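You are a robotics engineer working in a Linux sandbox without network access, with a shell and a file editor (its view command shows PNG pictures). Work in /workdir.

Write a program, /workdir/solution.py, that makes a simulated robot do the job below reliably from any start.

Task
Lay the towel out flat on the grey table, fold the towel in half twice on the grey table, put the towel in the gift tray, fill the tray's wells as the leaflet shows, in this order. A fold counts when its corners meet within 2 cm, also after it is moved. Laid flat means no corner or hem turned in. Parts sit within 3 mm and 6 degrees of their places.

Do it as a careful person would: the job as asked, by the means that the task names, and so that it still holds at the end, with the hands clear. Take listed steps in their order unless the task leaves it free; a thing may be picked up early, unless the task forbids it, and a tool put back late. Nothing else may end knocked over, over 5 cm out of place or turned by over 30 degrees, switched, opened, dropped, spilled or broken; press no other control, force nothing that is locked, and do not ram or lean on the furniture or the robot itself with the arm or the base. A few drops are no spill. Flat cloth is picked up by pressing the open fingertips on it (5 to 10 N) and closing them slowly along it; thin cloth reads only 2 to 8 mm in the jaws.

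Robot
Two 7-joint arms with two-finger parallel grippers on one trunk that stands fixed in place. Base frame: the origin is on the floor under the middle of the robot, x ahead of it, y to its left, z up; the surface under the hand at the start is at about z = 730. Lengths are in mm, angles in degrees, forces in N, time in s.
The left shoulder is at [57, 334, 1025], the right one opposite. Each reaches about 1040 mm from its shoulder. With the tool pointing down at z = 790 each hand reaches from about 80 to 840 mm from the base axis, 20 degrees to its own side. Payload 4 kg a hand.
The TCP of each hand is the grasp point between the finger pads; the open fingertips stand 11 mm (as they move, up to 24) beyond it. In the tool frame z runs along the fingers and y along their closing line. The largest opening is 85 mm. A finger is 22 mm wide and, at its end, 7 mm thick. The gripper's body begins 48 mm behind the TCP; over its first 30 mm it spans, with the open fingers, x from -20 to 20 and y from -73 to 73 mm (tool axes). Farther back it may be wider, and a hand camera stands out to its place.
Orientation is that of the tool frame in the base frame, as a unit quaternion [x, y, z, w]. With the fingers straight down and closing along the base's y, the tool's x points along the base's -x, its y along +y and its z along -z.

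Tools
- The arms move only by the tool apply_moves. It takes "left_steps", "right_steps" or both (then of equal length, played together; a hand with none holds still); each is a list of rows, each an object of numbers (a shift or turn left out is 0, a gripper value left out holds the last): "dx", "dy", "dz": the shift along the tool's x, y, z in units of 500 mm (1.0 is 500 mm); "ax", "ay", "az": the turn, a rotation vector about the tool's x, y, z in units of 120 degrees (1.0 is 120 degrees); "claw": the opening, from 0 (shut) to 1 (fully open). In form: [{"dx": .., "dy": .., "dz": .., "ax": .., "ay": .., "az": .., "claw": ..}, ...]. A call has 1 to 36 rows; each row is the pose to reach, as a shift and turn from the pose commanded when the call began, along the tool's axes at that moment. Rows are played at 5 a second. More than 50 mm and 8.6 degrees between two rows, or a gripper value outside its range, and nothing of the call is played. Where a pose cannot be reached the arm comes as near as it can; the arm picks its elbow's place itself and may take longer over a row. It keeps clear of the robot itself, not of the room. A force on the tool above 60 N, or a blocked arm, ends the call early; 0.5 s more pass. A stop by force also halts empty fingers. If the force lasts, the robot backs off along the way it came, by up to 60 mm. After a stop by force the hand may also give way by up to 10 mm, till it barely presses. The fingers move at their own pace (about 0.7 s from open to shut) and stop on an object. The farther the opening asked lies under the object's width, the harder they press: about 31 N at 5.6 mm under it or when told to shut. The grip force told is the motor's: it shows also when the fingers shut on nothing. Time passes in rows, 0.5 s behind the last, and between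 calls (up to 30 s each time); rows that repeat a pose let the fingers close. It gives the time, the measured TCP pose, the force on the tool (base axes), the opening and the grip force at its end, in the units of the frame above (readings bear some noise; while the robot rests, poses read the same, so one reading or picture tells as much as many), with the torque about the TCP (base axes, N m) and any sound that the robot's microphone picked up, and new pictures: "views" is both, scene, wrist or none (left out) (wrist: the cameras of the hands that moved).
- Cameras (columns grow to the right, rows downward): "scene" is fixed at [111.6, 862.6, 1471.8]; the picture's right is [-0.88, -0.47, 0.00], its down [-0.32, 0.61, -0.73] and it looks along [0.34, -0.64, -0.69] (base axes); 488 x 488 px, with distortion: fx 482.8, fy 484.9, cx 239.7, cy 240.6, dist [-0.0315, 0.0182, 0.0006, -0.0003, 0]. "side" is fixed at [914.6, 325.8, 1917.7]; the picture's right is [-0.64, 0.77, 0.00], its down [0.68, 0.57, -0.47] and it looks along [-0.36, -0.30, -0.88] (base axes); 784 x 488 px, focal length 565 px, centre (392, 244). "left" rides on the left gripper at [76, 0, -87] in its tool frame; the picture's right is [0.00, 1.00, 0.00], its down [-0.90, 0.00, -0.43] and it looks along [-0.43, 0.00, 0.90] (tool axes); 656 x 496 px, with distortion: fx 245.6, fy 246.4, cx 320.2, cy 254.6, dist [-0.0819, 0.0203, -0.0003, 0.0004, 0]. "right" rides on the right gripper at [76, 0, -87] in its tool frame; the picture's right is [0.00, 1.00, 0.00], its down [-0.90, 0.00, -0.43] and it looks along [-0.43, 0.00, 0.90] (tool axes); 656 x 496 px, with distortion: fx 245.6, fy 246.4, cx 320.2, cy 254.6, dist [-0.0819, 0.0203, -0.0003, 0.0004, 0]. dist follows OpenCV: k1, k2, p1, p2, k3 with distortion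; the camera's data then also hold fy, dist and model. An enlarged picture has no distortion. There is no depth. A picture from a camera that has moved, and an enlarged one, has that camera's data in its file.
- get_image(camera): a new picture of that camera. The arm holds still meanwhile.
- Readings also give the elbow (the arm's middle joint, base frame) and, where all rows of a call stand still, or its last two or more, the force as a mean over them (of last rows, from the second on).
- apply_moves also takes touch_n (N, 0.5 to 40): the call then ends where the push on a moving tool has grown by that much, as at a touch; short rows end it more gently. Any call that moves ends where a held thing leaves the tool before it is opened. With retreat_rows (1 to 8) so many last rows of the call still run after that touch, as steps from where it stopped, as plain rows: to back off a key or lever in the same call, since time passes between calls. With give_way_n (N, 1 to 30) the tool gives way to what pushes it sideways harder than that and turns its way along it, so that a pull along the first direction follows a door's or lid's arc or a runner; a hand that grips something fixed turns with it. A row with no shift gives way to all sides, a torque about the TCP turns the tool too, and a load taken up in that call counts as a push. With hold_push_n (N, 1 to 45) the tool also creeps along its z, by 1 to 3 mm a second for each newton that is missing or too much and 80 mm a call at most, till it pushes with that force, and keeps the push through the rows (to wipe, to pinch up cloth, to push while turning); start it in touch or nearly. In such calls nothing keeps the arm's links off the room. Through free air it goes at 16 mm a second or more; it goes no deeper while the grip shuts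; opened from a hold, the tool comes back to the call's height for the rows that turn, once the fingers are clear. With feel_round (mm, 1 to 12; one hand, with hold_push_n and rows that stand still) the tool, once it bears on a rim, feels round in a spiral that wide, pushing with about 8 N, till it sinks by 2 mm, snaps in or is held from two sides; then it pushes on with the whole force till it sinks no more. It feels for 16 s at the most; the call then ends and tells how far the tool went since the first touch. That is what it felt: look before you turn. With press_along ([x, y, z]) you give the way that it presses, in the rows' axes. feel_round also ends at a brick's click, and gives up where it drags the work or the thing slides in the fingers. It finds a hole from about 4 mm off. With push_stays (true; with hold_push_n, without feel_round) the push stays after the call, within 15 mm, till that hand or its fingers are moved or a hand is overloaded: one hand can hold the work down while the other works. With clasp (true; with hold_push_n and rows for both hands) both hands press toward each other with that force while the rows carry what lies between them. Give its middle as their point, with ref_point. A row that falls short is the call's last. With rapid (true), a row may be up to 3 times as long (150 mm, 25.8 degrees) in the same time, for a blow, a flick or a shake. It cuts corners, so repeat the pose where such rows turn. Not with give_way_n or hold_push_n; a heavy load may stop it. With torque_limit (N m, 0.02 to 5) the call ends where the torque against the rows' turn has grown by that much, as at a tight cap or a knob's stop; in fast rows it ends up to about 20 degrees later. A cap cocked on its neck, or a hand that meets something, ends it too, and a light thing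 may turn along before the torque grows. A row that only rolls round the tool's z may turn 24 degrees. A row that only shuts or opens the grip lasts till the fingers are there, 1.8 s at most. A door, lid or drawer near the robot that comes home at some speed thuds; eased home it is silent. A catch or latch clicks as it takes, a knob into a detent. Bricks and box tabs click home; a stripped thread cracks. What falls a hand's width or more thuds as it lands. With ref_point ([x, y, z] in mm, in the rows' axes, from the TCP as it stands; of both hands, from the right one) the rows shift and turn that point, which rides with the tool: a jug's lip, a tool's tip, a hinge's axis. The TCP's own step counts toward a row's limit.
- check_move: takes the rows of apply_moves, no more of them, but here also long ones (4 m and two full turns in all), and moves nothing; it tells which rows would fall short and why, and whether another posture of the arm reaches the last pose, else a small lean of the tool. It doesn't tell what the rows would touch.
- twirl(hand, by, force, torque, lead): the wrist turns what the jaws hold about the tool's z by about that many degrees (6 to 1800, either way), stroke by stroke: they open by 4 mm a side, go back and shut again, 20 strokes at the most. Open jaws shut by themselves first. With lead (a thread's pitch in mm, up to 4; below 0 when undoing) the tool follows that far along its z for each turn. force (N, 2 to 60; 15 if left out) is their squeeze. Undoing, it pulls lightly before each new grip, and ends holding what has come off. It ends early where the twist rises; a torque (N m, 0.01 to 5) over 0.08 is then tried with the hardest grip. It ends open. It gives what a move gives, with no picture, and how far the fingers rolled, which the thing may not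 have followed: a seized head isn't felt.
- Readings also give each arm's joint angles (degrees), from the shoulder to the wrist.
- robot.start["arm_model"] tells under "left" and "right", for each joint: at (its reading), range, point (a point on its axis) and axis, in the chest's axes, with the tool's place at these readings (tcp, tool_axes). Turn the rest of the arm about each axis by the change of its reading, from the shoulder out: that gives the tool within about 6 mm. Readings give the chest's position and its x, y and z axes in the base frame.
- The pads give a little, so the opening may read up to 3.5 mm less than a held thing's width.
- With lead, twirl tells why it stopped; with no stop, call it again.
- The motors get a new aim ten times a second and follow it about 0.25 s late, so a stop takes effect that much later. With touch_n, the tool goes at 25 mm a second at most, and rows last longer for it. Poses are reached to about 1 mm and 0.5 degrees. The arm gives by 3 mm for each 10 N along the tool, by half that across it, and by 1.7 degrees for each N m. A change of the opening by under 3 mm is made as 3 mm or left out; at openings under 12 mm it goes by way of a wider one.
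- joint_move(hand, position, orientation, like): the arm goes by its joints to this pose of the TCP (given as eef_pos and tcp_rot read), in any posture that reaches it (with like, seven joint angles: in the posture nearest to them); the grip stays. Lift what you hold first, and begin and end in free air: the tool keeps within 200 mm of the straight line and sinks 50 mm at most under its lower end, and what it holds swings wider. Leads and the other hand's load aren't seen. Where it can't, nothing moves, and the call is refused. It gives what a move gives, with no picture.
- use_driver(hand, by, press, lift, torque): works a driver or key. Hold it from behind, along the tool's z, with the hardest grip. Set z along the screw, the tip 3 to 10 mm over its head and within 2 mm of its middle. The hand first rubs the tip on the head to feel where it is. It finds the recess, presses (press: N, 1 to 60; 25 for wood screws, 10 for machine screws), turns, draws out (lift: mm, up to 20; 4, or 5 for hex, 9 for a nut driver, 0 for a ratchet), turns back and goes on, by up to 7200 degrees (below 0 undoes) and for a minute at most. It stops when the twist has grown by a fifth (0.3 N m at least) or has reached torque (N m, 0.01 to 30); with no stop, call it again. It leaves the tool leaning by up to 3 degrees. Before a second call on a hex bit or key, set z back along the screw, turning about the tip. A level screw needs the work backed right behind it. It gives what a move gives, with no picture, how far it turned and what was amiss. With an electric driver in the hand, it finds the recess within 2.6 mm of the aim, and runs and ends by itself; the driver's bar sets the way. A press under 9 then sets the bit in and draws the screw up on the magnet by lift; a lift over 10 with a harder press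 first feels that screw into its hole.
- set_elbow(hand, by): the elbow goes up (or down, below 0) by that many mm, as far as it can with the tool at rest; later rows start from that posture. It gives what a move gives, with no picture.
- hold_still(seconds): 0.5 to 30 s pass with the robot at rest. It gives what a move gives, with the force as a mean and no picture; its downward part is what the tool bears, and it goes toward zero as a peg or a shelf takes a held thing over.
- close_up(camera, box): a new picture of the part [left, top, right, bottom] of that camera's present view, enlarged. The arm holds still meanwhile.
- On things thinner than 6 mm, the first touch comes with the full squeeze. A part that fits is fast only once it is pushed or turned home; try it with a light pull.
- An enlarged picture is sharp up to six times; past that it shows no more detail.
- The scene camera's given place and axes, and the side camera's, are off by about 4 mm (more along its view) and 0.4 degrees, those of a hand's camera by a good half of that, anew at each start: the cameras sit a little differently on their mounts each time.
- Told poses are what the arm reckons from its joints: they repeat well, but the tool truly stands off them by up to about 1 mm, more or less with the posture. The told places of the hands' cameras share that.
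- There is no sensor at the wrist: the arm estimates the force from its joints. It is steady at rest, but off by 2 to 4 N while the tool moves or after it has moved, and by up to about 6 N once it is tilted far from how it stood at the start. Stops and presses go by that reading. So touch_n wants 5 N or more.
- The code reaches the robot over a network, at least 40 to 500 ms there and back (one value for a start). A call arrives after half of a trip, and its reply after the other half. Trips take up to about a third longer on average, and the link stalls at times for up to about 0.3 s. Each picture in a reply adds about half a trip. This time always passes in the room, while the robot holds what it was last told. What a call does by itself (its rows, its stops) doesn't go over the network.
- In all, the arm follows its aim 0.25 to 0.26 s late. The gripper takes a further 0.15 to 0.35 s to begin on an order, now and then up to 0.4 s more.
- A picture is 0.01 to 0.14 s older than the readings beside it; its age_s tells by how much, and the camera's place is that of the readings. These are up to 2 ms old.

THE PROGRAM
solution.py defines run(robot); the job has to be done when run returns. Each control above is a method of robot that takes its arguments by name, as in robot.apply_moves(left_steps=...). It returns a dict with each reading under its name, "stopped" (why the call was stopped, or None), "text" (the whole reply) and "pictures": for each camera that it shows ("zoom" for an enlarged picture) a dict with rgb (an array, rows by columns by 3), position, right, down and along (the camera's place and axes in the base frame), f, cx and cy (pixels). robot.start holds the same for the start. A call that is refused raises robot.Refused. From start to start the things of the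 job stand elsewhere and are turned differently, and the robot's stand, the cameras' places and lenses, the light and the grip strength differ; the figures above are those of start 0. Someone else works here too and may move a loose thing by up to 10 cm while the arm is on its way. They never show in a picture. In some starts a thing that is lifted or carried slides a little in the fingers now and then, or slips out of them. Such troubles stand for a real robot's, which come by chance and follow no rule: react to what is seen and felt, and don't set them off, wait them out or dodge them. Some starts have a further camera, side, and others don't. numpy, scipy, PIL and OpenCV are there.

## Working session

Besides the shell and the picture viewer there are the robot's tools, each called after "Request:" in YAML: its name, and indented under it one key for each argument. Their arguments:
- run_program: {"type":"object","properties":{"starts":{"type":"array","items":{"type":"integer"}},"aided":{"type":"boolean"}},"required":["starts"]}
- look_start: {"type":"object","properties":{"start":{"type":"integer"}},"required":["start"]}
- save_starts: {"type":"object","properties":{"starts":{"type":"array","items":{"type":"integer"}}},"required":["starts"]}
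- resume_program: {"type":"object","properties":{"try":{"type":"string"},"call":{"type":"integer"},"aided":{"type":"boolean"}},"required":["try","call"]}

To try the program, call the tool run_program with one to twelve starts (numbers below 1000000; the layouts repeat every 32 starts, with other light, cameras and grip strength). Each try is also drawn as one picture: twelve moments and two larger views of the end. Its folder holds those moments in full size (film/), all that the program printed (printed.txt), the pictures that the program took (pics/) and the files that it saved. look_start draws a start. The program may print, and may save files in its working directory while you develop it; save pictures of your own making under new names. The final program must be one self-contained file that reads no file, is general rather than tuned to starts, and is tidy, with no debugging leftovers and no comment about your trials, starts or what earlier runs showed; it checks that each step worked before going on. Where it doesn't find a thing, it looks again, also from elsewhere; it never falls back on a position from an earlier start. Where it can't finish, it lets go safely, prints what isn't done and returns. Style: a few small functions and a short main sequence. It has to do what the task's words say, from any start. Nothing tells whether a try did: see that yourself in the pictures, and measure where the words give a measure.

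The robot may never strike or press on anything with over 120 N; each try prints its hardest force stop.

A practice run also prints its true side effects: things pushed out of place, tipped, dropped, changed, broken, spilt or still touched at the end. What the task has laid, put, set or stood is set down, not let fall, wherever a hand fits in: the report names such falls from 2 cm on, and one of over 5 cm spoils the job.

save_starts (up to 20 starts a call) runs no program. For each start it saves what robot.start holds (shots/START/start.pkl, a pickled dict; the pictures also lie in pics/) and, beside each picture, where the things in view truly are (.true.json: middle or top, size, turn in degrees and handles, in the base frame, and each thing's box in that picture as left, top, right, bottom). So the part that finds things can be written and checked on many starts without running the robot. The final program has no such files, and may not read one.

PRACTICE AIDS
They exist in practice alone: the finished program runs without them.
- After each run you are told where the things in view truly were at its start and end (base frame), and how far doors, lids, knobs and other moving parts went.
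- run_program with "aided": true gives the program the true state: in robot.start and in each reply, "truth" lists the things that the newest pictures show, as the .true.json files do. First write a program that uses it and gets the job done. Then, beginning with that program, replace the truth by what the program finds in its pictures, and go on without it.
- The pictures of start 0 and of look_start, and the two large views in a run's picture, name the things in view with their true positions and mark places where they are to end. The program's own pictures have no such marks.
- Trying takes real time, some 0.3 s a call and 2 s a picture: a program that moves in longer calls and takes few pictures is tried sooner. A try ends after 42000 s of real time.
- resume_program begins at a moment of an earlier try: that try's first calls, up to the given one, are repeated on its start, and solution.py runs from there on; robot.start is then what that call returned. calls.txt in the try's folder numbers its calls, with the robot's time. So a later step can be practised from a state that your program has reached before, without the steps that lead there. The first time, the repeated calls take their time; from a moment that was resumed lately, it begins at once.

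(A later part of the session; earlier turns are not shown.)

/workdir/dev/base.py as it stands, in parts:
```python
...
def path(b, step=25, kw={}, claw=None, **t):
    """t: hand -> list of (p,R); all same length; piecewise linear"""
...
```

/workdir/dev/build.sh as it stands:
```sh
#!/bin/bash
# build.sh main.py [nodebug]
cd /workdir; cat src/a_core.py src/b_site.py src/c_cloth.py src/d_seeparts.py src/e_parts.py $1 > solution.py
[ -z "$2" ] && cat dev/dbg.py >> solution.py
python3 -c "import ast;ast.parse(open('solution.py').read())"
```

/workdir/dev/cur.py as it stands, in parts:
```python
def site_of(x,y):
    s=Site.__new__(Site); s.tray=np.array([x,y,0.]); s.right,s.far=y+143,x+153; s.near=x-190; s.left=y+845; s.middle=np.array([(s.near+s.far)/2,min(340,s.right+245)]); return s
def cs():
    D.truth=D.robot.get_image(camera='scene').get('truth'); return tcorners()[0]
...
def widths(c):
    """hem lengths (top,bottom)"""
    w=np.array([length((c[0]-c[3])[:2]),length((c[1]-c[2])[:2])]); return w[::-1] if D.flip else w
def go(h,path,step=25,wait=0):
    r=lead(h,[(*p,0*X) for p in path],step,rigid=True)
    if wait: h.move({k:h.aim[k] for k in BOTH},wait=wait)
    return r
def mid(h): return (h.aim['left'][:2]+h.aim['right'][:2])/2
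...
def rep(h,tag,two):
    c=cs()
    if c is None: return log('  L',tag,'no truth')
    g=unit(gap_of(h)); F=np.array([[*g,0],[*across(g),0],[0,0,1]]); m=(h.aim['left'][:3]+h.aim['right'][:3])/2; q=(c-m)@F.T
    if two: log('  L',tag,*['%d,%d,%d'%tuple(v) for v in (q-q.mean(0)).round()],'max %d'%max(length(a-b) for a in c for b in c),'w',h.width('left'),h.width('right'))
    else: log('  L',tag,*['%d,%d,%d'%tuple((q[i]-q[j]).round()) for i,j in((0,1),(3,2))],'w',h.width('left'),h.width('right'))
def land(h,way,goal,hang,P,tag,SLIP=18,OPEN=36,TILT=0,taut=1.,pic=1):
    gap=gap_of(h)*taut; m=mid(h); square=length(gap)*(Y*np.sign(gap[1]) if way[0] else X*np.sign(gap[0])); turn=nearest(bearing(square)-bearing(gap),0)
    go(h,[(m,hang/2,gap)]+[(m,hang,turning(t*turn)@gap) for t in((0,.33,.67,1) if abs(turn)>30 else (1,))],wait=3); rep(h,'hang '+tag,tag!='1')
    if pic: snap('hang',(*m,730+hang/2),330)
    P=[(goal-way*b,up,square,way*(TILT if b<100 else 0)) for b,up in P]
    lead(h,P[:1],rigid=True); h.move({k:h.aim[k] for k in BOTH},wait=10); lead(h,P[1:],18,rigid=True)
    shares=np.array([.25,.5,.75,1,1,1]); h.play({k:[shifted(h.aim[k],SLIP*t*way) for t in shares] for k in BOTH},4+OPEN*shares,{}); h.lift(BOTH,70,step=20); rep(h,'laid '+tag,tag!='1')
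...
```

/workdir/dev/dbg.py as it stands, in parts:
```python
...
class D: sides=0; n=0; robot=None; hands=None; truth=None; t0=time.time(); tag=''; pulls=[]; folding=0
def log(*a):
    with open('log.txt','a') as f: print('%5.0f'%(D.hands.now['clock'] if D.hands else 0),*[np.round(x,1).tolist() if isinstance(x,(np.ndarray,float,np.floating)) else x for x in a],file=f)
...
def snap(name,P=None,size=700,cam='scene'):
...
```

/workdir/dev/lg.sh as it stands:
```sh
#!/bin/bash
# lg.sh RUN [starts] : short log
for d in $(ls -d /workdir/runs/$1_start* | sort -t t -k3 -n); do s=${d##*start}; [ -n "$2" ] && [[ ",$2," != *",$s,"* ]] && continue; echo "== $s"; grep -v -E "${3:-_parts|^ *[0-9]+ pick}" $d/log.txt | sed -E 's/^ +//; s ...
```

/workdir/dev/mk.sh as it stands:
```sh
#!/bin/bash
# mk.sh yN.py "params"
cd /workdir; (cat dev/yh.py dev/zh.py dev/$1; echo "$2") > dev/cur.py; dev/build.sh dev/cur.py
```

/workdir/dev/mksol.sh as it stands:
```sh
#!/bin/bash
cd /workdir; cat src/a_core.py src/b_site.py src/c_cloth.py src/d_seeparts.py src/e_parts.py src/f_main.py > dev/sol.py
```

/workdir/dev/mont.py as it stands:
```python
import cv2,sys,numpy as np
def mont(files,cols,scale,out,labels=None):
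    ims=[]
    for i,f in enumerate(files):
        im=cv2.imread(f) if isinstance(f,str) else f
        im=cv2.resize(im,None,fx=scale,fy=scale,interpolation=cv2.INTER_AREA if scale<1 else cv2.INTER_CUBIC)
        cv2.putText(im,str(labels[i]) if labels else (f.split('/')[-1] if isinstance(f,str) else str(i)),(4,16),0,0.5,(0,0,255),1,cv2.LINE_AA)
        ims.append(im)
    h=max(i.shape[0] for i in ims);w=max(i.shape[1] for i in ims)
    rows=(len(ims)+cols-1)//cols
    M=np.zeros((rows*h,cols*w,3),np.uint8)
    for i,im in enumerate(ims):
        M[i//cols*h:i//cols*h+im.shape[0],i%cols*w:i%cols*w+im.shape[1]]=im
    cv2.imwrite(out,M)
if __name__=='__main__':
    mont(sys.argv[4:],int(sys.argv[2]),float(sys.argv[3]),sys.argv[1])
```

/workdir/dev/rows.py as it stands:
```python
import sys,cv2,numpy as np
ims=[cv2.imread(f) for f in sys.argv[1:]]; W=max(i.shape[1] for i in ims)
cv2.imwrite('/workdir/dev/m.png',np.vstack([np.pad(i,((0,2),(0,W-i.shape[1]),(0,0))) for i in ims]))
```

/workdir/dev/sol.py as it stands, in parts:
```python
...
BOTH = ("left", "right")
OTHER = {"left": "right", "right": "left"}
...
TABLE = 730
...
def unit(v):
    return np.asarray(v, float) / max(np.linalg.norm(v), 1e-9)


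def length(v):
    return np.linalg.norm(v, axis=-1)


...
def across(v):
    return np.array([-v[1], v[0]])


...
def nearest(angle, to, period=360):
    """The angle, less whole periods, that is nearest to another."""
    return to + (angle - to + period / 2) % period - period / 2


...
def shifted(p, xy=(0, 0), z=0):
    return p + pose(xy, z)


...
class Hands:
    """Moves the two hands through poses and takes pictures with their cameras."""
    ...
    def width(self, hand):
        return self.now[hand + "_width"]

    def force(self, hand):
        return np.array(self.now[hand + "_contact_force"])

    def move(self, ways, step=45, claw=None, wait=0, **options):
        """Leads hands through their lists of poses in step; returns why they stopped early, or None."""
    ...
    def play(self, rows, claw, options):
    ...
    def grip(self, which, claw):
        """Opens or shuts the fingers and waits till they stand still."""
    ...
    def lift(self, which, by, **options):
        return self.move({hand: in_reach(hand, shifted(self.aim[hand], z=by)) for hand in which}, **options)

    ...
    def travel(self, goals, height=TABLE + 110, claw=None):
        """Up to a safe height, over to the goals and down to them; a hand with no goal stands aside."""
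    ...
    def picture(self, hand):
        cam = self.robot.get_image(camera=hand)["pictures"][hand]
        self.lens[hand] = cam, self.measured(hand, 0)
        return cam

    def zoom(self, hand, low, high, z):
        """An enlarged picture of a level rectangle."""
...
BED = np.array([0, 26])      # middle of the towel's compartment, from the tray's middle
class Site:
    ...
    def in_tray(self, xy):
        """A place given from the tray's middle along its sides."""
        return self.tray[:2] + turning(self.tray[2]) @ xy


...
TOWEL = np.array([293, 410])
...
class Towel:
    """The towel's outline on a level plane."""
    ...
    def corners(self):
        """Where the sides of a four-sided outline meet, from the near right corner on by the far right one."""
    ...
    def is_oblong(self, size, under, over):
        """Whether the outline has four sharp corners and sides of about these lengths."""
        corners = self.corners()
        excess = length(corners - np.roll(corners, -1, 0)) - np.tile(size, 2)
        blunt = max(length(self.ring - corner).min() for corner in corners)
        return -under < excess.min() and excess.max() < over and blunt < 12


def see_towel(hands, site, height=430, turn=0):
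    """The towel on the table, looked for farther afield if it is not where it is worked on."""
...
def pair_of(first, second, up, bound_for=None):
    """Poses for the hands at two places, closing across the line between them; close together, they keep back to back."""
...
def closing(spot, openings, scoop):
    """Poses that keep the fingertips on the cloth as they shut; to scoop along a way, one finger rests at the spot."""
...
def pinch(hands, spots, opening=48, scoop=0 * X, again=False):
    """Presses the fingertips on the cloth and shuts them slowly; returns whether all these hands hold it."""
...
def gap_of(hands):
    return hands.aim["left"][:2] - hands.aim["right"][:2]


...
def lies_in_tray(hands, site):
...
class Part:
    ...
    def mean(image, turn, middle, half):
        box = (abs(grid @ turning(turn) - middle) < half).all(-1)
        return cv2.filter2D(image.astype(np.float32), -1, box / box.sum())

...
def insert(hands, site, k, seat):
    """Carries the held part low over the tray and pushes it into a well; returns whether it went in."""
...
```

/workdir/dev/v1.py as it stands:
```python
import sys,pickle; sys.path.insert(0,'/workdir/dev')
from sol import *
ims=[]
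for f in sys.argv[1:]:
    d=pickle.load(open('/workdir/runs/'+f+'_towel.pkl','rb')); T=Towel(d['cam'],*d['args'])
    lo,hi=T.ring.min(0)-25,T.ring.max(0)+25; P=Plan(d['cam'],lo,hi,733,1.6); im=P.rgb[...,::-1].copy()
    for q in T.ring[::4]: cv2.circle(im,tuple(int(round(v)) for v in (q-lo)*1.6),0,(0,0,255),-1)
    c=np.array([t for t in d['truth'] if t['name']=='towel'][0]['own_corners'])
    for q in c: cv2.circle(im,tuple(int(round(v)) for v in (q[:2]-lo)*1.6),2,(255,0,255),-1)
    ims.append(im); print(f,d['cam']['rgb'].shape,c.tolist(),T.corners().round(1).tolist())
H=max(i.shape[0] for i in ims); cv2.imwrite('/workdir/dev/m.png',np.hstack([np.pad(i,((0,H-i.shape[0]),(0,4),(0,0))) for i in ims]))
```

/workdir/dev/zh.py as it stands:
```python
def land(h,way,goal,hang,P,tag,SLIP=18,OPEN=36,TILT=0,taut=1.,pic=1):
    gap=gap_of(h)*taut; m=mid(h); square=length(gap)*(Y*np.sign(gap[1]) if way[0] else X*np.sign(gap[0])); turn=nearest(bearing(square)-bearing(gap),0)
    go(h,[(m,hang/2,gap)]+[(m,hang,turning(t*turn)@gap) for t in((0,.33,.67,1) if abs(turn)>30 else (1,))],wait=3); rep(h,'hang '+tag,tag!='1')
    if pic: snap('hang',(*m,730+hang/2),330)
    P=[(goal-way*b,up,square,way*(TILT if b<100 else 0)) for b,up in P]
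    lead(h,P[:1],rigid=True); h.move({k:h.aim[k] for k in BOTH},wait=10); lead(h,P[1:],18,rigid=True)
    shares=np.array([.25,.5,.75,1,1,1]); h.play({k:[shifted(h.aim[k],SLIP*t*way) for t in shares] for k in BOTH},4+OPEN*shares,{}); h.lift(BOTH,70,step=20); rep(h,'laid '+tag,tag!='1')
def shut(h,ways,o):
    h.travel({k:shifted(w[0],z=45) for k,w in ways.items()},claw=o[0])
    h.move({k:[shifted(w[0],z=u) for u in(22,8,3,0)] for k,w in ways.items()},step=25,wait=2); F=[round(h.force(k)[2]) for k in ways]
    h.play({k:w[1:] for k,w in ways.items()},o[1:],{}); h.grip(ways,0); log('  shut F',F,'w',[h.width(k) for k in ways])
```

View /workdir/dev/m.png

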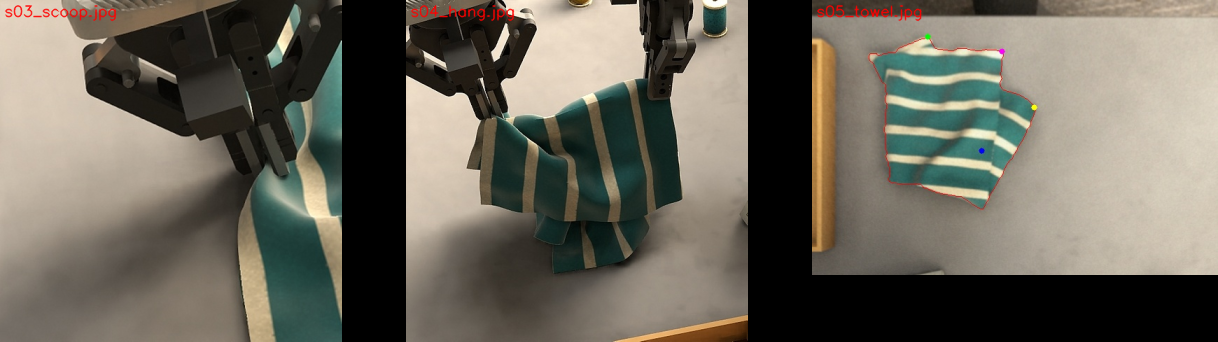

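```bash
cd /workdir; cat > dev/shear.py <<'EOF'
import glob,pickle,numpy as np,sys,collections
L=np.linalg.norm
out=collections.defaultdict(list)
for f in sorted(glob.glob('runs/0[1-5]*_start*/s*_towel.pkl')):
    try: d=pickle.load(open(f,'rb'))
    except Exception: continue
    t=[t for t in d.get('truth') or [] if t['name']=='towel']
    if not t: continue
    c=np.array(t[0]['own_corners'])[:,:2]; s=[L(c[i]-c[(i+1)%4]) for i in range(4)]; run=f.split('/')[1]
    if min(s[0],s[2])>400 and min(s[1],s[3])>286: e='F%+d(%d,%d)'%(L(c[0]-c[2])-L(c[1]-c[3]),(s[0]+s[2])/2,(s[1]+s[3])/2)
    elif max(s[0],s[2])<25 and min(s[1],s[3])>280:
        u=(c[3]-c[0])/L(c[3]-c[0]); e='s%+d,%+d'%((c[1]-c[0])@u,(c[2]-c[3])@u)
    else: continue
    if not out[run] or out[run][-1]!=e: out[run].append(e)
for k in sorted(out,key=lambda k:(int(k.split('start')[1]),k)):
    if int(k[:3])<52: print(k,*out[k])
EOF
python3 dev/shear.py
```

```text
049_start0 F+7(408,291) s+13,+11 F+17(407,292)
050_start0 F+11(408,294) s-6,-2 F+19(406,291) s+9,+14
019_start1 F+4(409,291)
026_start1 F+4(409,292)
034_start2 F+1(413,292)
049_start2 F-2(413,295) F+9(411,294) s+11,+9
018_start4 F+8(407,290)
050_start6 F+18(409,295) s+4,+7 F+6(412,290) s+8,+3
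034_start9 F+9(411,293) F+8(409,290)
049_start9 F+13(408,293) s+9,+6 F+5(410,291) s+2,+5
028_start11 F+5(412,293)
034_start11 F+7(411,291) F-1(409,293) F+19(407,290)
036_start11 F+7(411,291)
037_start11 F+7(411,291)
049_start11 F+0(411,294) s-5,+1
028_start12 F+0(411,295)
050_start12 F+9(410,293) s+2,+10 F+0(409,291) s+1,+9
050_start13 F+7(409,293) s+5,+0
050_start15 F+8(412,294) s+5,+3 s+9,+4
028_start17 F+8(410,295)
034_start19 F+2(412,292)
046_start19 F+2(412,292) s+0,-1
050_start19 F+11(406,293)
049_start23 F+3(413,292) s+5,-1 F+3(410,292)
```

```bash
cd /workdir; cat > dev/z3.py <<'EOF'
def pic(h,n,tag=''):
    p=h.aim[n][:2]; cam=h.zoom(n,p-(22,36),p+(8,36),h.aim[n][2]+10); im=cv2.resize(cam['rgb'][...,::-1],(290,220))
    cv2.putText(im,'%s %.1f'%(tag,h.width(n)),(5,20),0,.6,(0,0,255),2); D.ims.append(im); cv2.imwrite('m.jpg',np.hstack(D.ims))
def down(h,ways,W):
    h.travel({k:shifted(w[0],z=45) for k,w in ways.items()},TABLE+60,claw=W) if len(ways)>1 else h.move({k:shifted(w[0],z=30) for k,w in ways.items()},claw=W,wait=1)
    h.move({k:[shifted(w[0],z=u) for u in(22,8,3,0)] for k,w in ways.items()},step=25,wait=2); return [round(h.force(k)[2]) for k in ways]
def run(robot):
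    h=Hands(robot); site=site_of(*SITE); D.ims=[]; D.folding=1
    c=cs(); D.flip=c[[0,3],2].mean()<c[[1,2],2].mean(); N=c[:,:2].mean(0); u=unit(c[0,:2]+c[1,:2]-c[2,:2]-c[3,:2]); u=across(u); u*=np.sign(u[0]); N=N+OFF*Y
    sp=pair_of(N+INSET*u,N+(203-14)*u,UP); n=min(sp,key=lambda k:sp[k][0]); f=OTHER[n]; sp[n][3]=nearest(sp[n][3],0,180); sp[f][2]=TABLE
    h.picture(n); o=np.linspace(W,0,W//4+1); ways={k:list(closing(p,o,0*X)) for k,p in sp.items()}
    if SEED:
        h.travel({k:shifted(w[0],z=45) for k,w in ways.items()},TABLE+60,claw=W)
        down(h,{f:ways[f]},W); h.play({f:ways[f][1:]},o[1:],{}); h.grip([f],0); h.move({f:shifted(h.aim[f],z=SEED)},step=20); pic(h,n,'seed')
        c1=cs(); log('seed',(c1-c)[:,:2].astype(int).tolist()); ways={n:[shifted(p,(c1-c)[:,:2].mean(0)@u*u) for p in ways[n]]}
    F=down(h,ways,W); k=int(np.argmin(abs(o-G)))
    h.play({a:w[1:k+1] for a,w in ways.items()},o[1:k+1],{})
    if PICS: h.move({n:h.aim[n]},wait=1); pic(h,n,'half')
    h.play({a:[shifted(p,z=RISE*(a==n)) for p in w[k:]] for a,w in ways.items()},o[k:],{}); h.grip(ways,0); pic(h,n,'shut')
    c1=cs(); log('T W',W,'up',UP,'in',INSET,'off',OFF,'G',G,RISE,'seed',SEED,'F',F,'w',h.width(n),h.width(f),'gather',(widths(c)-widths(c1)).round())
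    gap=gap_of(h); m=mid(h); go(h,[(m,70,gap),(m,157,gap)],wait=3); rep(h,'hang',1); pic(h,n,'hang')
SITE=(425,-375);UP=0;INSET=12;OFF=0;W=52;G=20;RISE=0;SEED=0;PICS=1
EOF
dev/mk.sh z3.py "SEED=50"
```

```text
(no output)
```

Request:
resume_program:
  try: "050_start6"
  call: 127
  aided: true

```text
start 6: the program ran to its end; ended at 360 s after 25 calls; force stops 0; side effects: guest towel is still touched; picture: runs/074_start6/film.png
truly, at the start (base frame, mm): towel middle [497.0, -68.0, 756.0], its own corners [[511.0, 44.0, 731.0], [452.0, -47.0, 731.0], [393.0, -111.0, 743.0], [596.0, -40.0, 731.0]], 21% lying open; grey table top [565.0, -45.0, 730.0], turned -90.0 degrees; gift tray top [425.0, -349.0, 735.0], turned -90.0 degrees; cedar block middle [326.0, 319.0, 752.0], turned -8.0 degrees; cedar block middle [380.0, 304.0, 752.0], turned 8.0 degrees; soap bar middle [298.0, 372.0, 752.0], turned 112.0 degrees; teal mending spool middle [658.0, 248.0, 753.0], turned 84.0 degrees; yellow mending spool middle [512.0, 356.0, 753.0], turned -8.0 degrees; cream mending spool middle [717.0, 111.0, 753.0], turned 107.0 degrees; gift tray leaflet middle [734.0, -264.0, 863.0], turned -79.0 degrees; gift tray middle [425.0, -375.0, 745.0], turned -90.0 degrees
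truly, at the end (base frame, mm): towel middle [423.0, -49.0, 825.0], its own corners [[325.0, -31.0, 755.0], [331.0, -53.0, 758.0], [323.0, -56.0, 753.0], [328.0, -61.0, 773.0]], 8% lying open; grey table top [565.0, -45.0, 730.0], turned -90.0 degrees; gift tray top [425.0, -349.0, 735.0], turned -90.0 degrees; cedar block middle [391.0, 387.0, 752.0], turned 3.0 degrees; cedar block middle [570.0, 417.0, 752.0], turned 23.0 degrees; soap bar middle [298.0, 372.0, 752.0], turned 112.0 degrees; teal mending spool middle [658.0, 248.0, 753.0], turned 84.0 degrees; yellow mending spool middle [512.0, 356.0, 753.0], turned -8.0 degrees; cream mending spool middle [717.0, 111.0, 753.0], turned 107.0 degrees; gift tray leaflet middle [734.0, -264.0, 863.0], turned -79.0 degrees; gift tray middle [425.0, -375.0, 745.0], turned -90.0 degrees
```

```bash
cd /workdir; dev/lg.sh 074; dev/mk.sh z3.py "SEED=0"
```

```text
== 6
338 seed [[20,-2],[18,-2],[19,2],[19,4]]
353 T W 52 up 0 in 12 off 0 G 20 0 seed 50 F [6] w 9.5 4.0 gather [47.0,38.0]
358 L hang 2,-19,-4 -4,3,-2 4,6,-7 -1,11,13 max 34 w 9.2 4.0
358 END real 150
```

Request:
resume_program:
  try: "050_start6"
  call: 127
  aided: true

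```text
start 6: the program ran to its end; ended at 346 s after 16 calls; force stops 0; side effects: guest towel is still touched; picture: runs/075_start6/film.png
truly, at the start (base frame, mm): towel middle [497.0, -68.0, 756.0], its own corners [[511.0, 44.0, 731.0], [452.0, -47.0, 731.0], [393.0, -111.0, 743.0], [596.0, -40.0, 731.0]], 21% lying open; grey table top [565.0, -45.0, 730.0], turned -90.0 degrees; gift tray top [425.0, -349.0, 735.0], turned -90.0 degrees; cedar block middle [326.0, 319.0, 752.0], turned -8.0 degrees; cedar block middle [380.0, 304.0, 752.0], turned 8.0 degrees; soap bar middle [298.0, 372.0, 752.0], turned 112.0 degrees; teal mending spool middle [658.0, 248.0, 753.0], turned 84.0 degrees; yellow mending spool middle [512.0, 356.0, 753.0], turned -8.0 degrees; cream mending spool middle [717.0, 111.0, 753.0], turned 107.0 degrees; gift tray leaflet middle [734.0, -264.0, 863.0], turned -79.0 degrees; gift tray middle [425.0, -375.0, 745.0], turned -90.0 degrees
truly, at the end (base frame, mm): towel middle [439.0, -48.0, 811.0], its own corners [[324.0, -28.0, 755.0], [406.0, 3.0, 731.0], [385.0, -98.0, 731.0], [322.0, -60.0, 772.0]], 12% lying open; grey table top [565.0, -45.0, 730.0], turned -90.0 degrees; gift tray top [425.0, -349.0, 735.0], turned -90.0 degrees; cedar block middle [391.0, 387.0, 752.0], turned 3.0 degrees; cedar block middle [570.0, 417.0, 752.0], turned 23.0 degrees; soap bar middle [298.0, 372.0, 752.0], turned 112.0 degrees; teal mending spool middle [658.0, 248.0, 753.0], turned 84.0 degrees; yellow mending spool middle [512.0, 356.0, 753.0], turned -8.0 degrees; cream mending spool middle [717.0, 111.0, 753.0], turned 107.0 degrees; gift tray leaflet middle [734.0, -264.0, 863.0], turned -79.0 degrees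; gift tray middle [425.0, -375.0, 745.0], turned -90.0 degrees
```

```bash
cd /workdir; dev/lg.sh 075; python3 dev/rows.py runs/07[45]_*/m.jpg
```

```text
== 6
339 T W 52 up 0 in 12 off 0 G 20 0 seed 0 F [6,8] w 9.5 4.3 gather [41.0,38.0]
345 L hang 35,-18,8 -47,-49,-16 -25,52,-16 37,14,25 max 111 w 9.5 4.0
345 END real 89
```

View /workdir/dev/m.png

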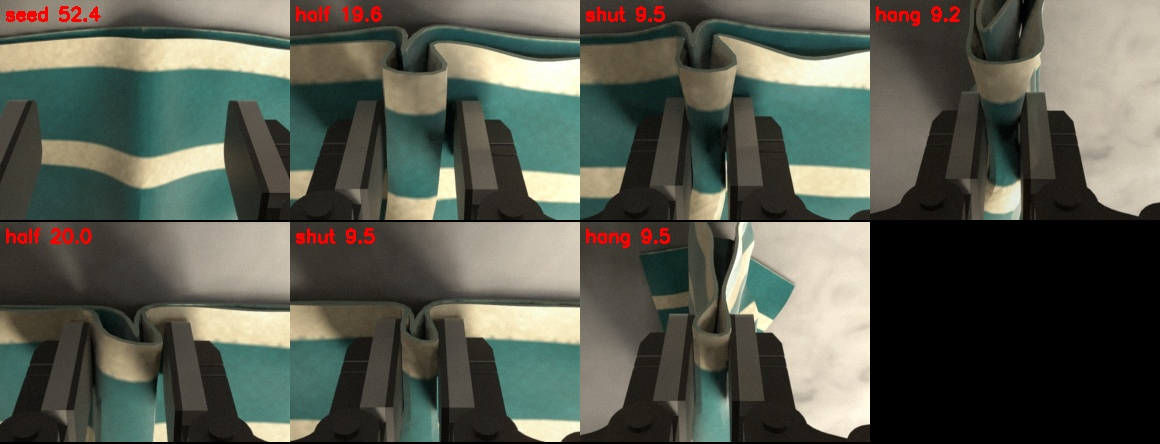

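```bash
cd /workdir; python3 - <<'EOF'
s=open('dev/z3.py').read()
s=s.replace("""    gap=gap_of(h); m=mid(h); go(h,[(m,70,gap),(m,157,gap)],wait=3); rep(h,'hang',1); pic(h,n,'hang')
""","""    gap=gap_of(h); m=mid(h); d=146-W/2+6; go(h,[(m,70,gap),(m,d+27,gap)],wait=3); pic(h,n,'hang'); c=cs(); c=c[[0,3] if not D.flip else [1,2]]
    way=Y*(WAY or np.sign(c[c[:,2].argmin(),1]-c[c[:,2].argmax(),1])); log('way',way[1])
    goal=np.array([site.near+150,site.right+(95 if way[1]<0 else 340)])
    land(h,way,goal,d+27,[(d+160,d+12),(d+60,d-20),(d*.55,d*.55),(20,25),(0,9)],'2',SLIP,SLIP*2,pic=0); see_towel(h,site)
""").replace("PICS=1","PICS=0;WAY=0;SLIP=30")
open('dev/z3.py','w').write(s)
EOF
dev/mk.sh z3.py "W=84"
```

```text
(no output)
```

Request:
resume_program:
  try: "050_start6"
  call: 127
  aided: true

```text
start 6: the program ran to its end; ended at 371 s after 25 calls; force stops 0; side effects: none; picture: runs/076_start6/film.png
truly, at the start (base frame, mm): towel middle [497.0, -68.0, 756.0], its own corners [[511.0, 44.0, 731.0], [452.0, -47.0, 731.0], [393.0, -111.0, 743.0], [596.0, -40.0, 731.0]], 21% lying open; grey table top [565.0, -45.0, 730.0], turned -90.0 degrees; gift tray top [425.0, -349.0, 735.0], turned -90.0 degrees; cedar block middle [326.0, 319.0, 752.0], turned -8.0 degrees; cedar block middle [380.0, 304.0, 752.0], turned 8.0 degrees; soap bar middle [298.0, 372.0, 752.0], turned 112.0 degrees; teal mending spool middle [658.0, 248.0, 753.0], turned 84.0 degrees; yellow mending spool middle [512.0, 356.0, 753.0], turned -8.0 degrees; cream mending spool middle [717.0, 111.0, 753.0], turned 107.0 degrees; gift tray leaflet middle [734.0, -264.0, 863.0], turned -79.0 degrees; gift tray middle [425.0, -375.0, 745.0], turned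 -90.0 degrees
truly, at the end (base frame, mm): towel middle [388.0, 71.0, 735.0], its own corners [[294.0, -2.0, 732.0], [300.0, -6.0, 736.0], [296.0, -12.0, 738.0], [292.0, 4.0, 743.0]], 26% lying open; grey table top [565.0, -45.0, 730.0], turned -90.0 degrees; gift tray top [425.0, -349.0, 735.0], turned -90.0 degrees; cedar block middle [391.0, 387.0, 752.0], turned 3.0 degrees; cedar block middle [570.0, 417.0, 752.0], turned 23.0 degrees; soap bar middle [298.0, 372.0, 752.0], turned 112.0 degrees; teal mending spool middle [658.0, 248.0, 753.0], turned 84.0 degrees; yellow mending spool middle [512.0, 356.0, 753.0], turned -8.0 degrees; cream mending spool middle [717.0, 111.0, 753.0], turned 107.0 degrees; gift tray middle [425.0, -375.0, 745.0], turned -90.0 degrees; stretcher middle [480.0, -632.0, 747.0], turned 0.0 degrees; hand wheel middle [300.0, -660.0, 761.0], turned 90.0 degrees; gift tray leaflet middle [734.0, -264.0, 863.0], turned -79.0 degrees; loom beam middle [474.0, -690.0, 743.0], turned -90.0 degrees
```

```bash
cd /workdir; dev/lg.sh 076; python3 dev/v1.py $(ls runs/076_*/*_towel.pkl | sed 's/runs.//; s/_towel.pkl//') >/dev/null; cp dev/m.png dev/m1.png; python3 dev/rows.py runs/076_*/m.jpg dev/m1.png
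```

```text
== 6
339 T W 84 up 0 in 12 off 0 G 20 0 seed 0 F [7,7] w 8.8 3.6 gather [73.0,69.0]
344 way 1.0
349 L hang 2 2,-16,-4 -6,2,0 0,5,-6 4,9,12 max 29 w 8.5 3.6
364 L laid 2 2,-2,-5 -4,2,-1 0,8,1 4,-8,6 max 17 w 64.4 64.4
370 s01 0.27 [217,145,205,157] blunt 6 open 0.26 max 17
370 END real 209
```

View /workdir/dev/m.png

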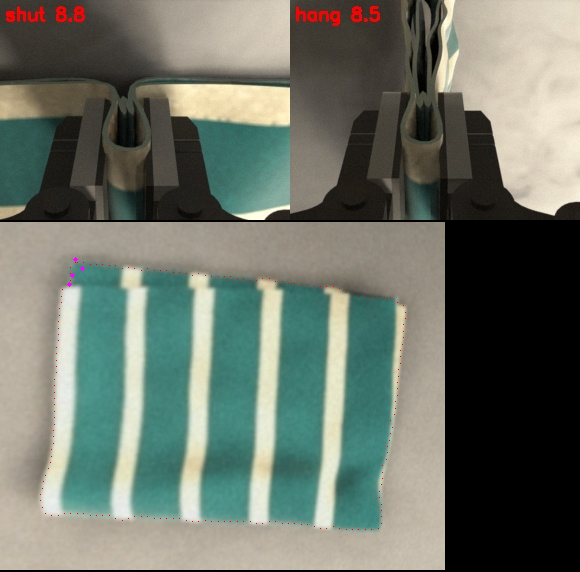

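```bash
cd /workdir; tail -3 runs/076_start6/calls.txt; cat > dev/z4.py <<'EOF'
def run(robot):
    h=Hands(robot); site=site_of(*SITE); D.folding=1
    t=see_towel(h,site); q=t.corners()
    if MODE==2:
        a,b=q[[3,2]] if SGN>0 else q[[0,1]]; along=unit(b-a); inward=-SGN*across(along); way=SGN*Y
        goal=site.in_tray(BED+(-15,10*SGN)); hang=140; P=((130,140),(115,105),(60,60),(15,30),(0,19))
    else:
        a,b=q[[1,2]]; along=unit(b-a); inward=across(along); way=X
        goal=site.in_tray(BED+(55,0)); hang=215; P=((215,205),(190,165),(120,115),(60,60),(15,30),(0,19))
    sp=pair_of(a+16*along+DEEP*inward,b-14*along+DEEP*inward,.5,goal)
    pinch(h,sp,DEEP+12,inward); snap('scoop',(*mid(h),740),280)
    m,gap=mid(h),gap_of(h); gap=length(gap)*(np.sign(gap[0])*X if MODE==2 else Y)
    go(h,[(m-way*20,80,gap),(m-way*50,hang+20,gap)],wait=2); rep(h,'hang',1); snap('hang',(*mid(h),810),330)
    go(h,[(goal-way*P[0][0],hang+20,gap)],wait=8); go(h,[(goal-way*b,up,gap) for b,up in P],15)
    h.move({k:h.aim[k] for k in BOTH},claw=70,wait=2); h.lift(BOTH,90,step=20); rep(h,'tray',1); lies_in_tray(h,site)
SITE=(425,-375);MODE=1;SGN=1;DEEP=56
EOF
dev/mk.sh z4.py "MODE=1"
```

```text
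150 364.2 s get_image
151 370.4 s apply_moves
152 370.8 s close_up
```

Request:
resume_program:
  try: "076_start6"
  call: 152
  aided: true

```text
start 6: the program ran to its end; ended at 421 s after 23 calls; force stops 0; side effects: none; picture: runs/077_start6/film.png
truly, at the start (base frame, mm): towel middle [497.0, -68.0, 756.0], its own corners [[511.0, 44.0, 731.0], [452.0, -47.0, 731.0], [393.0, -111.0, 743.0], [596.0, -40.0, 731.0]], 21% lying open; grey table top [565.0, -45.0, 730.0], turned -90.0 degrees; gift tray top [425.0, -349.0, 735.0], turned -90.0 degrees; cedar block middle [326.0, 319.0, 752.0], turned -8.0 degrees; cedar block middle [380.0, 304.0, 752.0], turned 8.0 degrees; soap bar middle [298.0, 372.0, 752.0], turned 112.0 degrees; teal mending spool middle [658.0, 248.0, 753.0], turned 84.0 degrees; yellow mending spool middle [512.0, 356.0, 753.0], turned -8.0 degrees; cream mending spool middle [717.0, 111.0, 753.0], turned 107.0 degrees; gift tray leaflet middle [734.0, -264.0, 863.0], turned -79.0 degrees; gift tray middle [425.0, -375.0, 745.0], turned -90.0 degrees
truly, at the end (base frame, mm): towel middle [419.0, -347.0, 741.0], its own corners [[309.0, -392.0, 736.0], [319.0, -413.0, 740.0], [315.0, -421.0, 742.0], [317.0, -398.0, 746.0]], 27% lying open; grey table top [565.0, -45.0, 730.0], turned -90.0 degrees; gift tray top [425.0, -349.0, 735.0], turned -90.0 degrees; cedar block middle [391.0, 387.0, 752.0], turned 3.0 degrees; cedar block middle [570.0, 417.0, 752.0], turned 23.0 degrees; soap bar middle [298.0, 372.0, 752.0], turned 112.0 degrees; teal mending spool middle [658.0, 248.0, 753.0], turned 84.0 degrees; yellow mending spool middle [512.0, 356.0, 753.0], turned -8.0 degrees; cream mending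 spool middle [717.0, 111.0, 753.0], turned 107.0 degrees; gift tray middle [425.0, -375.0, 745.0], turned -90.0 degrees; stretcher middle [480.0, -632.0, 747.0], turned 0.0 degrees; gift tray leaflet middle [734.0, -264.0, 863.0], turned -79.0 degrees; hand wheel middle [300.0, -660.0, 761.0], turned 90.0 degrees; loom beam middle [474.0, -690.0, 743.0], turned -90.0 degrees
```

```bash
cd /workdir; dev/lg.sh 077; dev/mk.sh z4.py "MODE=2"
```

```text
== 6
373 s01 0.27 [217,145,207,157] blunt 5 open 0.26 max 17
388 pinch l(429,134) lean 6 w 4.9 r(446,21) lean 6 w 12.1
394 L hang 14,-19,-14 -2,3,6 -15,10,2 3,7,6 max 44 w 4.9 11.2
394 hang z [54,74,71,75]
415 L tray 14,6,-5 -7,-4,-1 -15,0,1 8,-2,5 max 30 w 70.4 70.7
419 s04 0.28 [210,169,191,163] blunt 8 open 0.27 max 30
419 in tray True [[162.5,198.2],[105.0,91.0]]
419 END real 402
```

Request:
resume_program:
  try: "076_start6"
  call: 152
  aided: true

```text
start 6: the program ran to its end; ended at 422 s after 23 calls; force stops 0; side effects: none; picture: runs/078_start6/film.png
truly, at the start (base frame, mm): towel middle [497.0, -68.0, 756.0], its own corners [[511.0, 44.0, 731.0], [452.0, -47.0, 731.0], [393.0, -111.0, 743.0], [596.0, -40.0, 731.0]], 21% lying open; grey table top [565.0, -45.0, 730.0], turned -90.0 degrees; gift tray top [425.0, -349.0, 735.0], turned -90.0 degrees; cedar block middle [326.0, 319.0, 752.0], turned -8.0 degrees; cedar block middle [380.0, 304.0, 752.0], turned 8.0 degrees; soap bar middle [298.0, 372.0, 752.0], turned 112.0 degrees; teal mending spool middle [658.0, 248.0, 753.0], turned 84.0 degrees; yellow mending spool middle [512.0, 356.0, 753.0], turned -8.0 degrees; cream mending spool middle [717.0, 111.0, 753.0], turned 107.0 degrees; gift tray leaflet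 middle [734.0, -264.0, 863.0], turned -79.0 degrees; gift tray middle [425.0, -375.0, 745.0], turned -90.0 degrees
truly, at the end (base frame, mm): towel middle [407.0, -373.0, 740.0], its own corners [[303.0, -437.0, 737.0], [309.0, -437.0, 742.0], [302.0, -441.0, 745.0], [307.0, -425.0, 749.0]], 26% lying open; grey table top [565.0, -45.0, 730.0], turned -90.0 degrees; gift tray top [425.0, -349.0, 735.0], turned -90.0 degrees; cedar block middle [391.0, 387.0, 752.0], turned 3.0 degrees; cedar block middle [570.0, 417.0, 752.0], turned 23.0 degrees; soap bar middle [298.0, 372.0, 752.0], turned 112.0 degrees; teal mending spool middle [658.0, 248.0, 753.0], turned 84.0 degrees; yellow mending spool middle [512.0, 356.0, 753.0], turned -8.0 degrees; cream mending spool middle [717.0, 111.0, 753.0], turned 107.0 degrees; gift tray middle [425.0, -375.0, 745.0], turned -90.0 degrees; stretcher middle [480.0, -632.0, 747.0], turned 0.0 degrees; gift tray leaflet middle [734.0, -264.0, 863.0], turned -79.0 degrees; hand wheel middle [300.0, -660.0, 761.0], turned 90.0 degrees; loom beam middle [474.0, -690.0, 743.0], turned -90.0 degrees
```

```bash
cd /workdir; dev/lg.sh 078; cd dev; python3 mont.py m.png 3 0.6 $(ls ../runs/07[78]_start*/s*.jpg | grep -v s01)
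```

```text
== 6
373 s01 0.27 [218,145,207,157] blunt 6 open 0.26 max 17
390 pinch l(294,90) w 8.8 r(472,100) w 8.8
396 L hang 3,-19,-7 -4,1,0 3,2,-6 -3,15,12 max 39 w 8.8 7.6
396 hang z [59,66,60,78]
414 L tray 2,2,-6 -4,2,-1 3,6,2 -2,-10,6 max 17 w 70.7 70.0
420 s04 0.25 [208,144,199,145] blunt 1 open 0.26 max 17
420 in tray True [[144.3,205.1],[119.0,98.0]]
420 END real 230
```

View /workdir/dev/m.png

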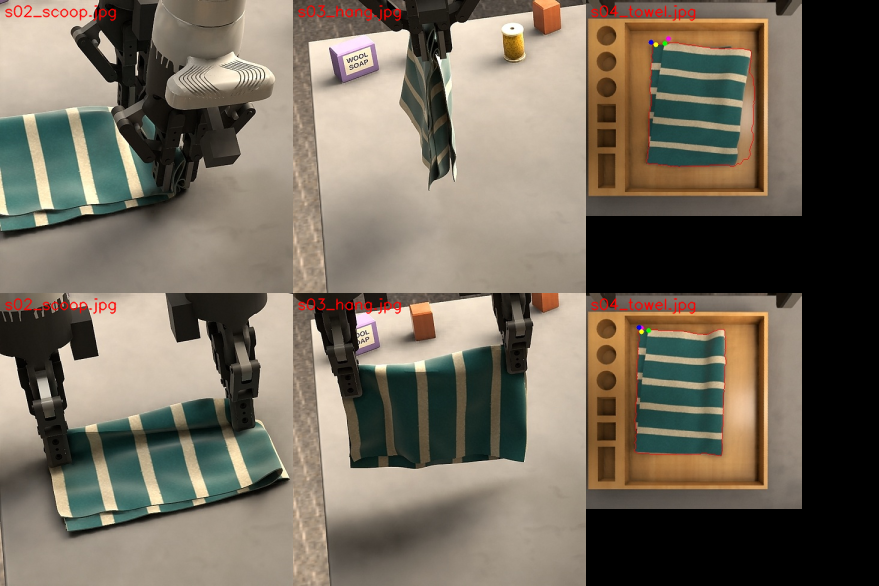

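```bash
cd /workdir; dev/mksol.sh; cat > dev/fl.py <<'EOF'
import sys,glob,pickle; sys.path.insert(0,'/workdir/dev')
from sol import *
R=[]
for f in sorted(sum([glob.glob(f'/workdir/runs/{r}_*/s*_towel.pkl') for r in sys.argv[1:]],[])):
    d=pickle.load(open(f,'rb')); t=[t for t in d['truth'] or [] if t['name']=='towel']
    if not t or len(d['args'])>2 or t[0]['lies_open']<.85: continue
    T=Towel(d['cam'],*d['args']); q=T.corners(); c=np.array(t[0]['own_corners'])
    if not T.is_oblong(TOWEL,12,20): continue
    k=[int(length(c[:,:2]-p).argmin()) for p in q]; e=c[k,:2]-q; e-=np.median(e,0)
    print(f[14:-10],int(T.is_oblong(TOWEL,9,20)),(length(q-np.roll(q,-1,0))-np.tile(TOWEL,2)).round().astype(int),'bl',np.array([length(T.ring-p).min() for p in q]).round().astype(int),'err',length(e).round().astype(int),'z',(c[k,2]-730).astype(int),'%.3f'%T.share,t[0]['lies_open'])
EOF
python3 dev/fl.py 028 034 049 050 | awk '{k=substr($1,1,11)} {print}' | sed 's/  */ /g' | awk 'NR%1==0' | cut -c1-120 | head -120 | awk -F'/s' '{split($2,a," "); n=a[1]+0; if($1==p && n==q+1){q=n; next} p=$1;q=n; print}'
```

```text
028_start11/s17 1 [0 4 4 9] bl [8 2 0 4] err [4 3 2 5] z [1 6 2 1] 1.026 1.0
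028_start12/s12 1 [ 1 -1 3 6] bl [4 2 1 5] err [4 2 2 2] z [3 1 1 1] 1.009 0.99
028_start17/s16 1 [2 1 3 7] bl [1 3 5 1] err [2 2 3 3] z [6 3 3 3] 1.011 1.0
034_start11/s16 1 [3 4 5 5] bl [3 5 4 2] err [2 3 3 6] z [ 1 1 1 11] 1.021 0.98
034_start11/s28 1 [0 1 4 7] bl [2 1 2 2] err [0 5 3 4] z [1 4 4 8] 1.020 1.0
034_start11/s40 1 [0 3 3 6] bl [ 2 2 2 10] err [ 1 3 1 11] z [11 7 1 1] 1.006 0.98
034_start19/s10 1 [ 0 0 -1 2] bl [2 5 2 3] err [4 1 1 2] z [2 1 3 2] 1.002 0.98
034_start2/s11 1 [ 4 -2 1 5] bl [1 1 4 1] err [2 1 6 1] z [1 1 9 2] 1.020 1.0
034_start9/s30 1 [ 0 -1 2 5] bl [4 2 1 5] err [1 1 1 2] z [1 2 7 1] 1.004 0.99
034_start9/s48 1 [-7 -3 0 5] bl [2 0 1 8] err [5 1 1 5] z [1 6 3 1] 1.004 0.99
034_start9/s71 1 [-5 -2 -4 -5] bl [9 5 1 1] err [9 2 1 2] z [1 4 4 5] 0.977 0.96
049_start0/s23 1 [-4 -7 -4 5] bl [1 1 2 2] err [3 1 4 2] z [ 4 14 1 1] 0.989 0.98
049_start0/s46 1 [ 0 -3 -3 0] bl [4 5 3 1] err [3 0 3 1] z [1 1 3 5] 0.985 0.97
049_start11/s15 1 [ 4 -2 -1 9] bl [2 2 3 1] err [2 1 2 1] z [2 1 1 3] 1.020 1.0
049_start15/s28 0 [ 2 -9 0 5] bl [ 0 1 10 2] err [ 4 2 15 2] z [7 7 1 1] 0.993 0.98
049_start15/s31 1 [ 3 -2 -1 8] bl [ 2 3 11 5] err [ 3 0 16 1] z [3 3 1 1] 1.001 0.99
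049_start2/s16 1 [3 5 6 8] bl [1 3 3 4] err [1 3 3 3] z [3 1 1 1] 1.024 1.0
049_start2/s25 1 [1 6 5 4] bl [2 3 2 3] err [0 8 1 2] z [5 9 2 1] 1.019 0.98
049_start23/s32 1 [ 0 -3 4 4] bl [1 3 3 2] err [2 2 3 1] z [8 2 1 1] 1.009 0.99
049_start23/s55 1 [-2 -5 -1 5] bl [2 5 2 4] err [2 1 2 2] z [1 1 1 1] 0.999 0.97
049_start9/s16 1 [ 1 -5 4 4] bl [2 2 3 4] err [3 0 1 2] z [9 6 1 3] 1.000 1.0
049_start9/s56 1 [ 0 0 -5 0] bl [4 3 1 2] err [1 1 2 1] z [1 1 1 1] 0.999 0.97
050_start0/s11 1 [ 1 -4 -1 3] bl [3 5 3 4] err [1 1 4 1] z [1 1 2 1] 0.993 0.99
050_start0/s34 1 [ 0 -1 -2 3] bl [7 3 9 2] err [6 2 7 3] z [ 1 1 18 5] 1.004 0.99
050_start12/s10 1 [ 3 -2 1 2] bl [0 1 4 8] err [1 1 2 3] z [5 1 1 1] 1.001 0.98
050_start12/s28 1 [ 1 0 -1 6] bl [3 6 2 3] err [4 3 1 1] z [11 1 2 1] 1.006 0.99
050_start13/s26 1 [ 2 -1 -1 7] bl [4 2 5 3] err [4 1 1 0] z [4 1 1 1] 1.010 0.99
050_start15/s21 1 [-2 -2 1 5] bl [2 2 3 0] err [4 3 1 1] z [1 1 1 3] 1.008 1.0
050_start15/s50 1 [-1 -1 1 5] bl [ 0 3 3 10] err [ 1 3 1 20] z [ 7 6 1 11] 1.002 0.98
050_start19/s19 1 [ 1 -5 -2 0] bl [4 1 2 5] err [3 1 1 1] z [4 7 4 1] 0.986 0.98
050_start6/s13 1 [ 2 -1 4 7] bl [0 2 1 4] err [2 2 0 5] z [2 1 1 5] 1.016 0.99
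050_start6/s30 1 [ 3 7 -4 8] bl [3 3 3 3] err [2 2 6 2] z [1 1 7 1] 1.022 0.99
```

```bash
cd /workdir; for d in runs/049_start* runs/050_start*; do echo "== $d"; awk '/_towel/{sh=$0; sub(/.*share /,"",sh); sub(/ .*/,"",sh); op=$0; sub(/.*open /,"",op); sub(/ .*/,"",op); t=$1; printf " |%s:%s",t,sh} /  hem /{printf " h%s/%s",$3,$5} /to edge/{printf " E"} /trail/{printf " T"} /shake_out/{printf " SHAKE"} /draw_in/{printf " D"} /fold off/{printf " FOLD"} /in tray/{printf " TRAY"} /STOP/{printf " !"}' $d/log.txt | sed -E 's/(\|[0-9]+:[01]\.[0-9]+ ){2}(\|[0-9]+:[01]\.[0-9]+ )/\2/g; s/0\././g'; echo; done
```

```text
== runs/049_start0
 |173:.40 |279:.31 |388:.54 |423:.86 E |456:.79 T SHAKE |576:.57 |608:.71 E |638:.78 D |651:.99 FOLD |752:.32 T SHAKE |863:.23 |970:.25 |1006:.26 |1042:.28 ! T |1176:.39 T SHAKE |1289:.67 E |1320:.77 D |1333:.99 FOLD |1376:.53 |1380:.53 T SHAKE |1488:.29 |1598:.26 |1714:.33 |1750:.31 |1790:.33 T SHAKE
== runs/049_start11
 |178:.84 E |207:.81 D |219:1.02 FOLD |317:.29 T SHAKE |353:.30 ! T |397:.18 T |516:.45 |618:.57 |665:.61 |706:.77 E |738:.70 T SHAKE |846:.34 |960:.50 |993:.74 E |1023:.72 D |1036:.91 |1065:.78 E |1095:.77 D |1107:.99 |1112:.99 T SHAKE |1216:.68 |1258:.72 E |1288:.68 D |1301:1.02 |1330:.88 E |1360:.81 D |1372:1.01 |1377:1.01 T SHAKE |1485:.60 |1518:.72 E |1547:.66 D |1560:.87 E |1589:.73 D |1602:.94 |1606:.94 T SHAKE
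== runs/049_start15
 |191:.50 |222:.62 E |250:.78 D |262:1.00 |292:.92 E |320:.79 D |332:1.00 |337:1.00 T SHAKE |439:.63 E |468:.79 D |481:.99 |510:.89 E |539:.78 D |552:1.00 FOLD |654:.27 |691:.25 TRAY ! ! !
== runs/049_start2
 |143:.38 |172:.39 |174:.39 T SHAKE |264:.84 E |290:.79 D |302:1.02 |322:1.02 T SHAKE |429:.57 |460:.76 E |486:.79 D |497:1.02 FOLD |590:.28 |626:.26 TRAY !
== runs/049_start23
 |147:.60 E |173:.64 D |185:.85 E |213:.65 D |225:.85 |229:.85 T SHAKE |261:.34 |291:.60 E |318:.81 D |329:.98 |357:.80 E |386:.66 D |398:.91 |402:.91 T SHAKE |510:.33 |544:.55 |575:.83 E |602:.84 D |613:1.01 FOLD |703:.27 T SHAKE |804:.22 |914:.41 |1009:.57 |1040:.44 |1075:.45 T SHAKE |1177:.79 E |1204:.81 D |1216:1.00 FOLD |1313:.26 |1349:.26 TRAY !
== runs/049_start9
 |187:.60 |225:.77 E |255:.78 D |268:1.00 FOLD |369:.28 T SHAKE |474:.28 |574:.23 |679:.22 |714:.24 |751:.22 T SHAKE |877:.25 |979:.33 |1085:.40 |1122:.46 |1160:.51 T SHAKE |1276:.37 |1400:.39 |1505:.65 E |1536:.78 D |1549:1.00 FOLD |1660:.26 |1700:.26 TRAY ! ! !
== runs/050_start0
 |85:.21 h.00/248 |140:.45 h.72/314 |176:.68 h.78/399 E |207:.72 D |468:.22 |473:.22 T SHAKE |509:.30 h.00/307 |545:.33 h.00/328 |580:.29 h.00/317 T SHAKE |615:.36 h.00/380 ! |654:.24 h.00/276 T |704:.28 h.00/343 T SHAKE |739:.33 h.00/295 |791:.49 h.40/353 |826:.67 h.78/410 E |857:.79 D |870:.97 h.72/399 E |902:.79 D |916:.97 h.78/381 E |949:.72 D |962:1.00 |1075:.51 |1206:.20
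== runs/050_start12
 |65:.24 h.00/266 |102:.53 h.68/361 |133:.78 h.78/405 E |162:.75 D |384:.27 |387:.27 T SHAKE |420:.27 h.00/292 |465:.28 h.00/310 |498:.28 h.00/310 T SHAKE |530:.31 h.45/271 |564:.40 h.55/287 |597:.62 h.68/320 |630:.78 h.70/394 |665:.74 h.75/406 E |693:.81 D |704:1.01 |807:.50 |916:.29
== runs/050_start13
 |106:.21 h.00/254 |145:.36 h.60/311 |179:.63 h.68/366 |210:.73 h.72/342 |240:.76 h.68/366 |274:.73 h.72/325 ! T |314:.39 h.72/305 |347:.52 h.57/331 |382:.72 h.65/393 |416:.71 h.68/403 |449:.67 h.53/403 |483:.66 h.57/404 |523:.79 h.72/410 E |553:.78 D |566:1.01 |672:.52 |780:.25
== runs/050_start15
 |107:.20 h.00/249 |152:.33 h.62/315 |195:.60 h.70/402 |226:.59 h.70/354 |263:.81 h.80/391 |295:.78 h.75/411 E |323:.75 D |553:.26 |557:.26 T SHAKE |591:.37 h.40/343 |622:.57 h.70/358 ! |666:.27 h.00/265 T |716:.37 h.70/244 |750:.38 h.70/265 |786:.57 h.75/286 |817:.52 h.75/264 |849:.63 h.50/313 ! T |888:.35 h.00/374 |929:.50 h.47/263 |963:.68 h.75/355 E |993:.60 D |1005:.81 h.78/324 |1036:.74 h.65/369 |1068:.75 h.70/406 |1101:.82 h.72/409 E |1130:.79 D |1142:.99 h.70/409 |1182:.85 h.75/398 E |1212:.75 D |1224:1.00 |1328:.52 |1441:.31
== runs/050_start19
 |65:.22 h.00/264 |112:.46 h.65/267 |146:.39 h.00/312 |185:.31 h.55/311 |227:.66 h.60/394 ! |264:.22 h.00/273 T |311:.24 h.57/264 |344:.29 h.00/357 |390:.46 h.65/277 |426:.51 h.62/255 |459:.64 h.70/330 |496:.74 h.72/364 E |526:.84 D |540:.99 |648:.51 |758:.25
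== runs/050_start6
 |72:.22 h.00/242 |120:.37 h.53/314 |159:.73 h.88/404 E |190:.83 D |458:.26 |463:.26 T SHAKE |500:.28 h.00/280 |536:.27 h.00/302 |573:.24 h.00/301 T SHAKE |609:.35 h.45/370 |646:.68 h.80/408 E |678:.75 D |692:.99 h.75/412 E |724:.79 D |738:1.02 |855:.52 |1006:.27
```

```bash
cd /workdir; sed -i "s/^    way=Y\*(WAY/    if HANG: return rep(h,'hang',1)\n&/; s/PICS=0;/HANG=1;PICS=0;/" dev/z3.py; dev/mk.sh z3.py "W=84;OFF=4"
```

```text
(no output)
```

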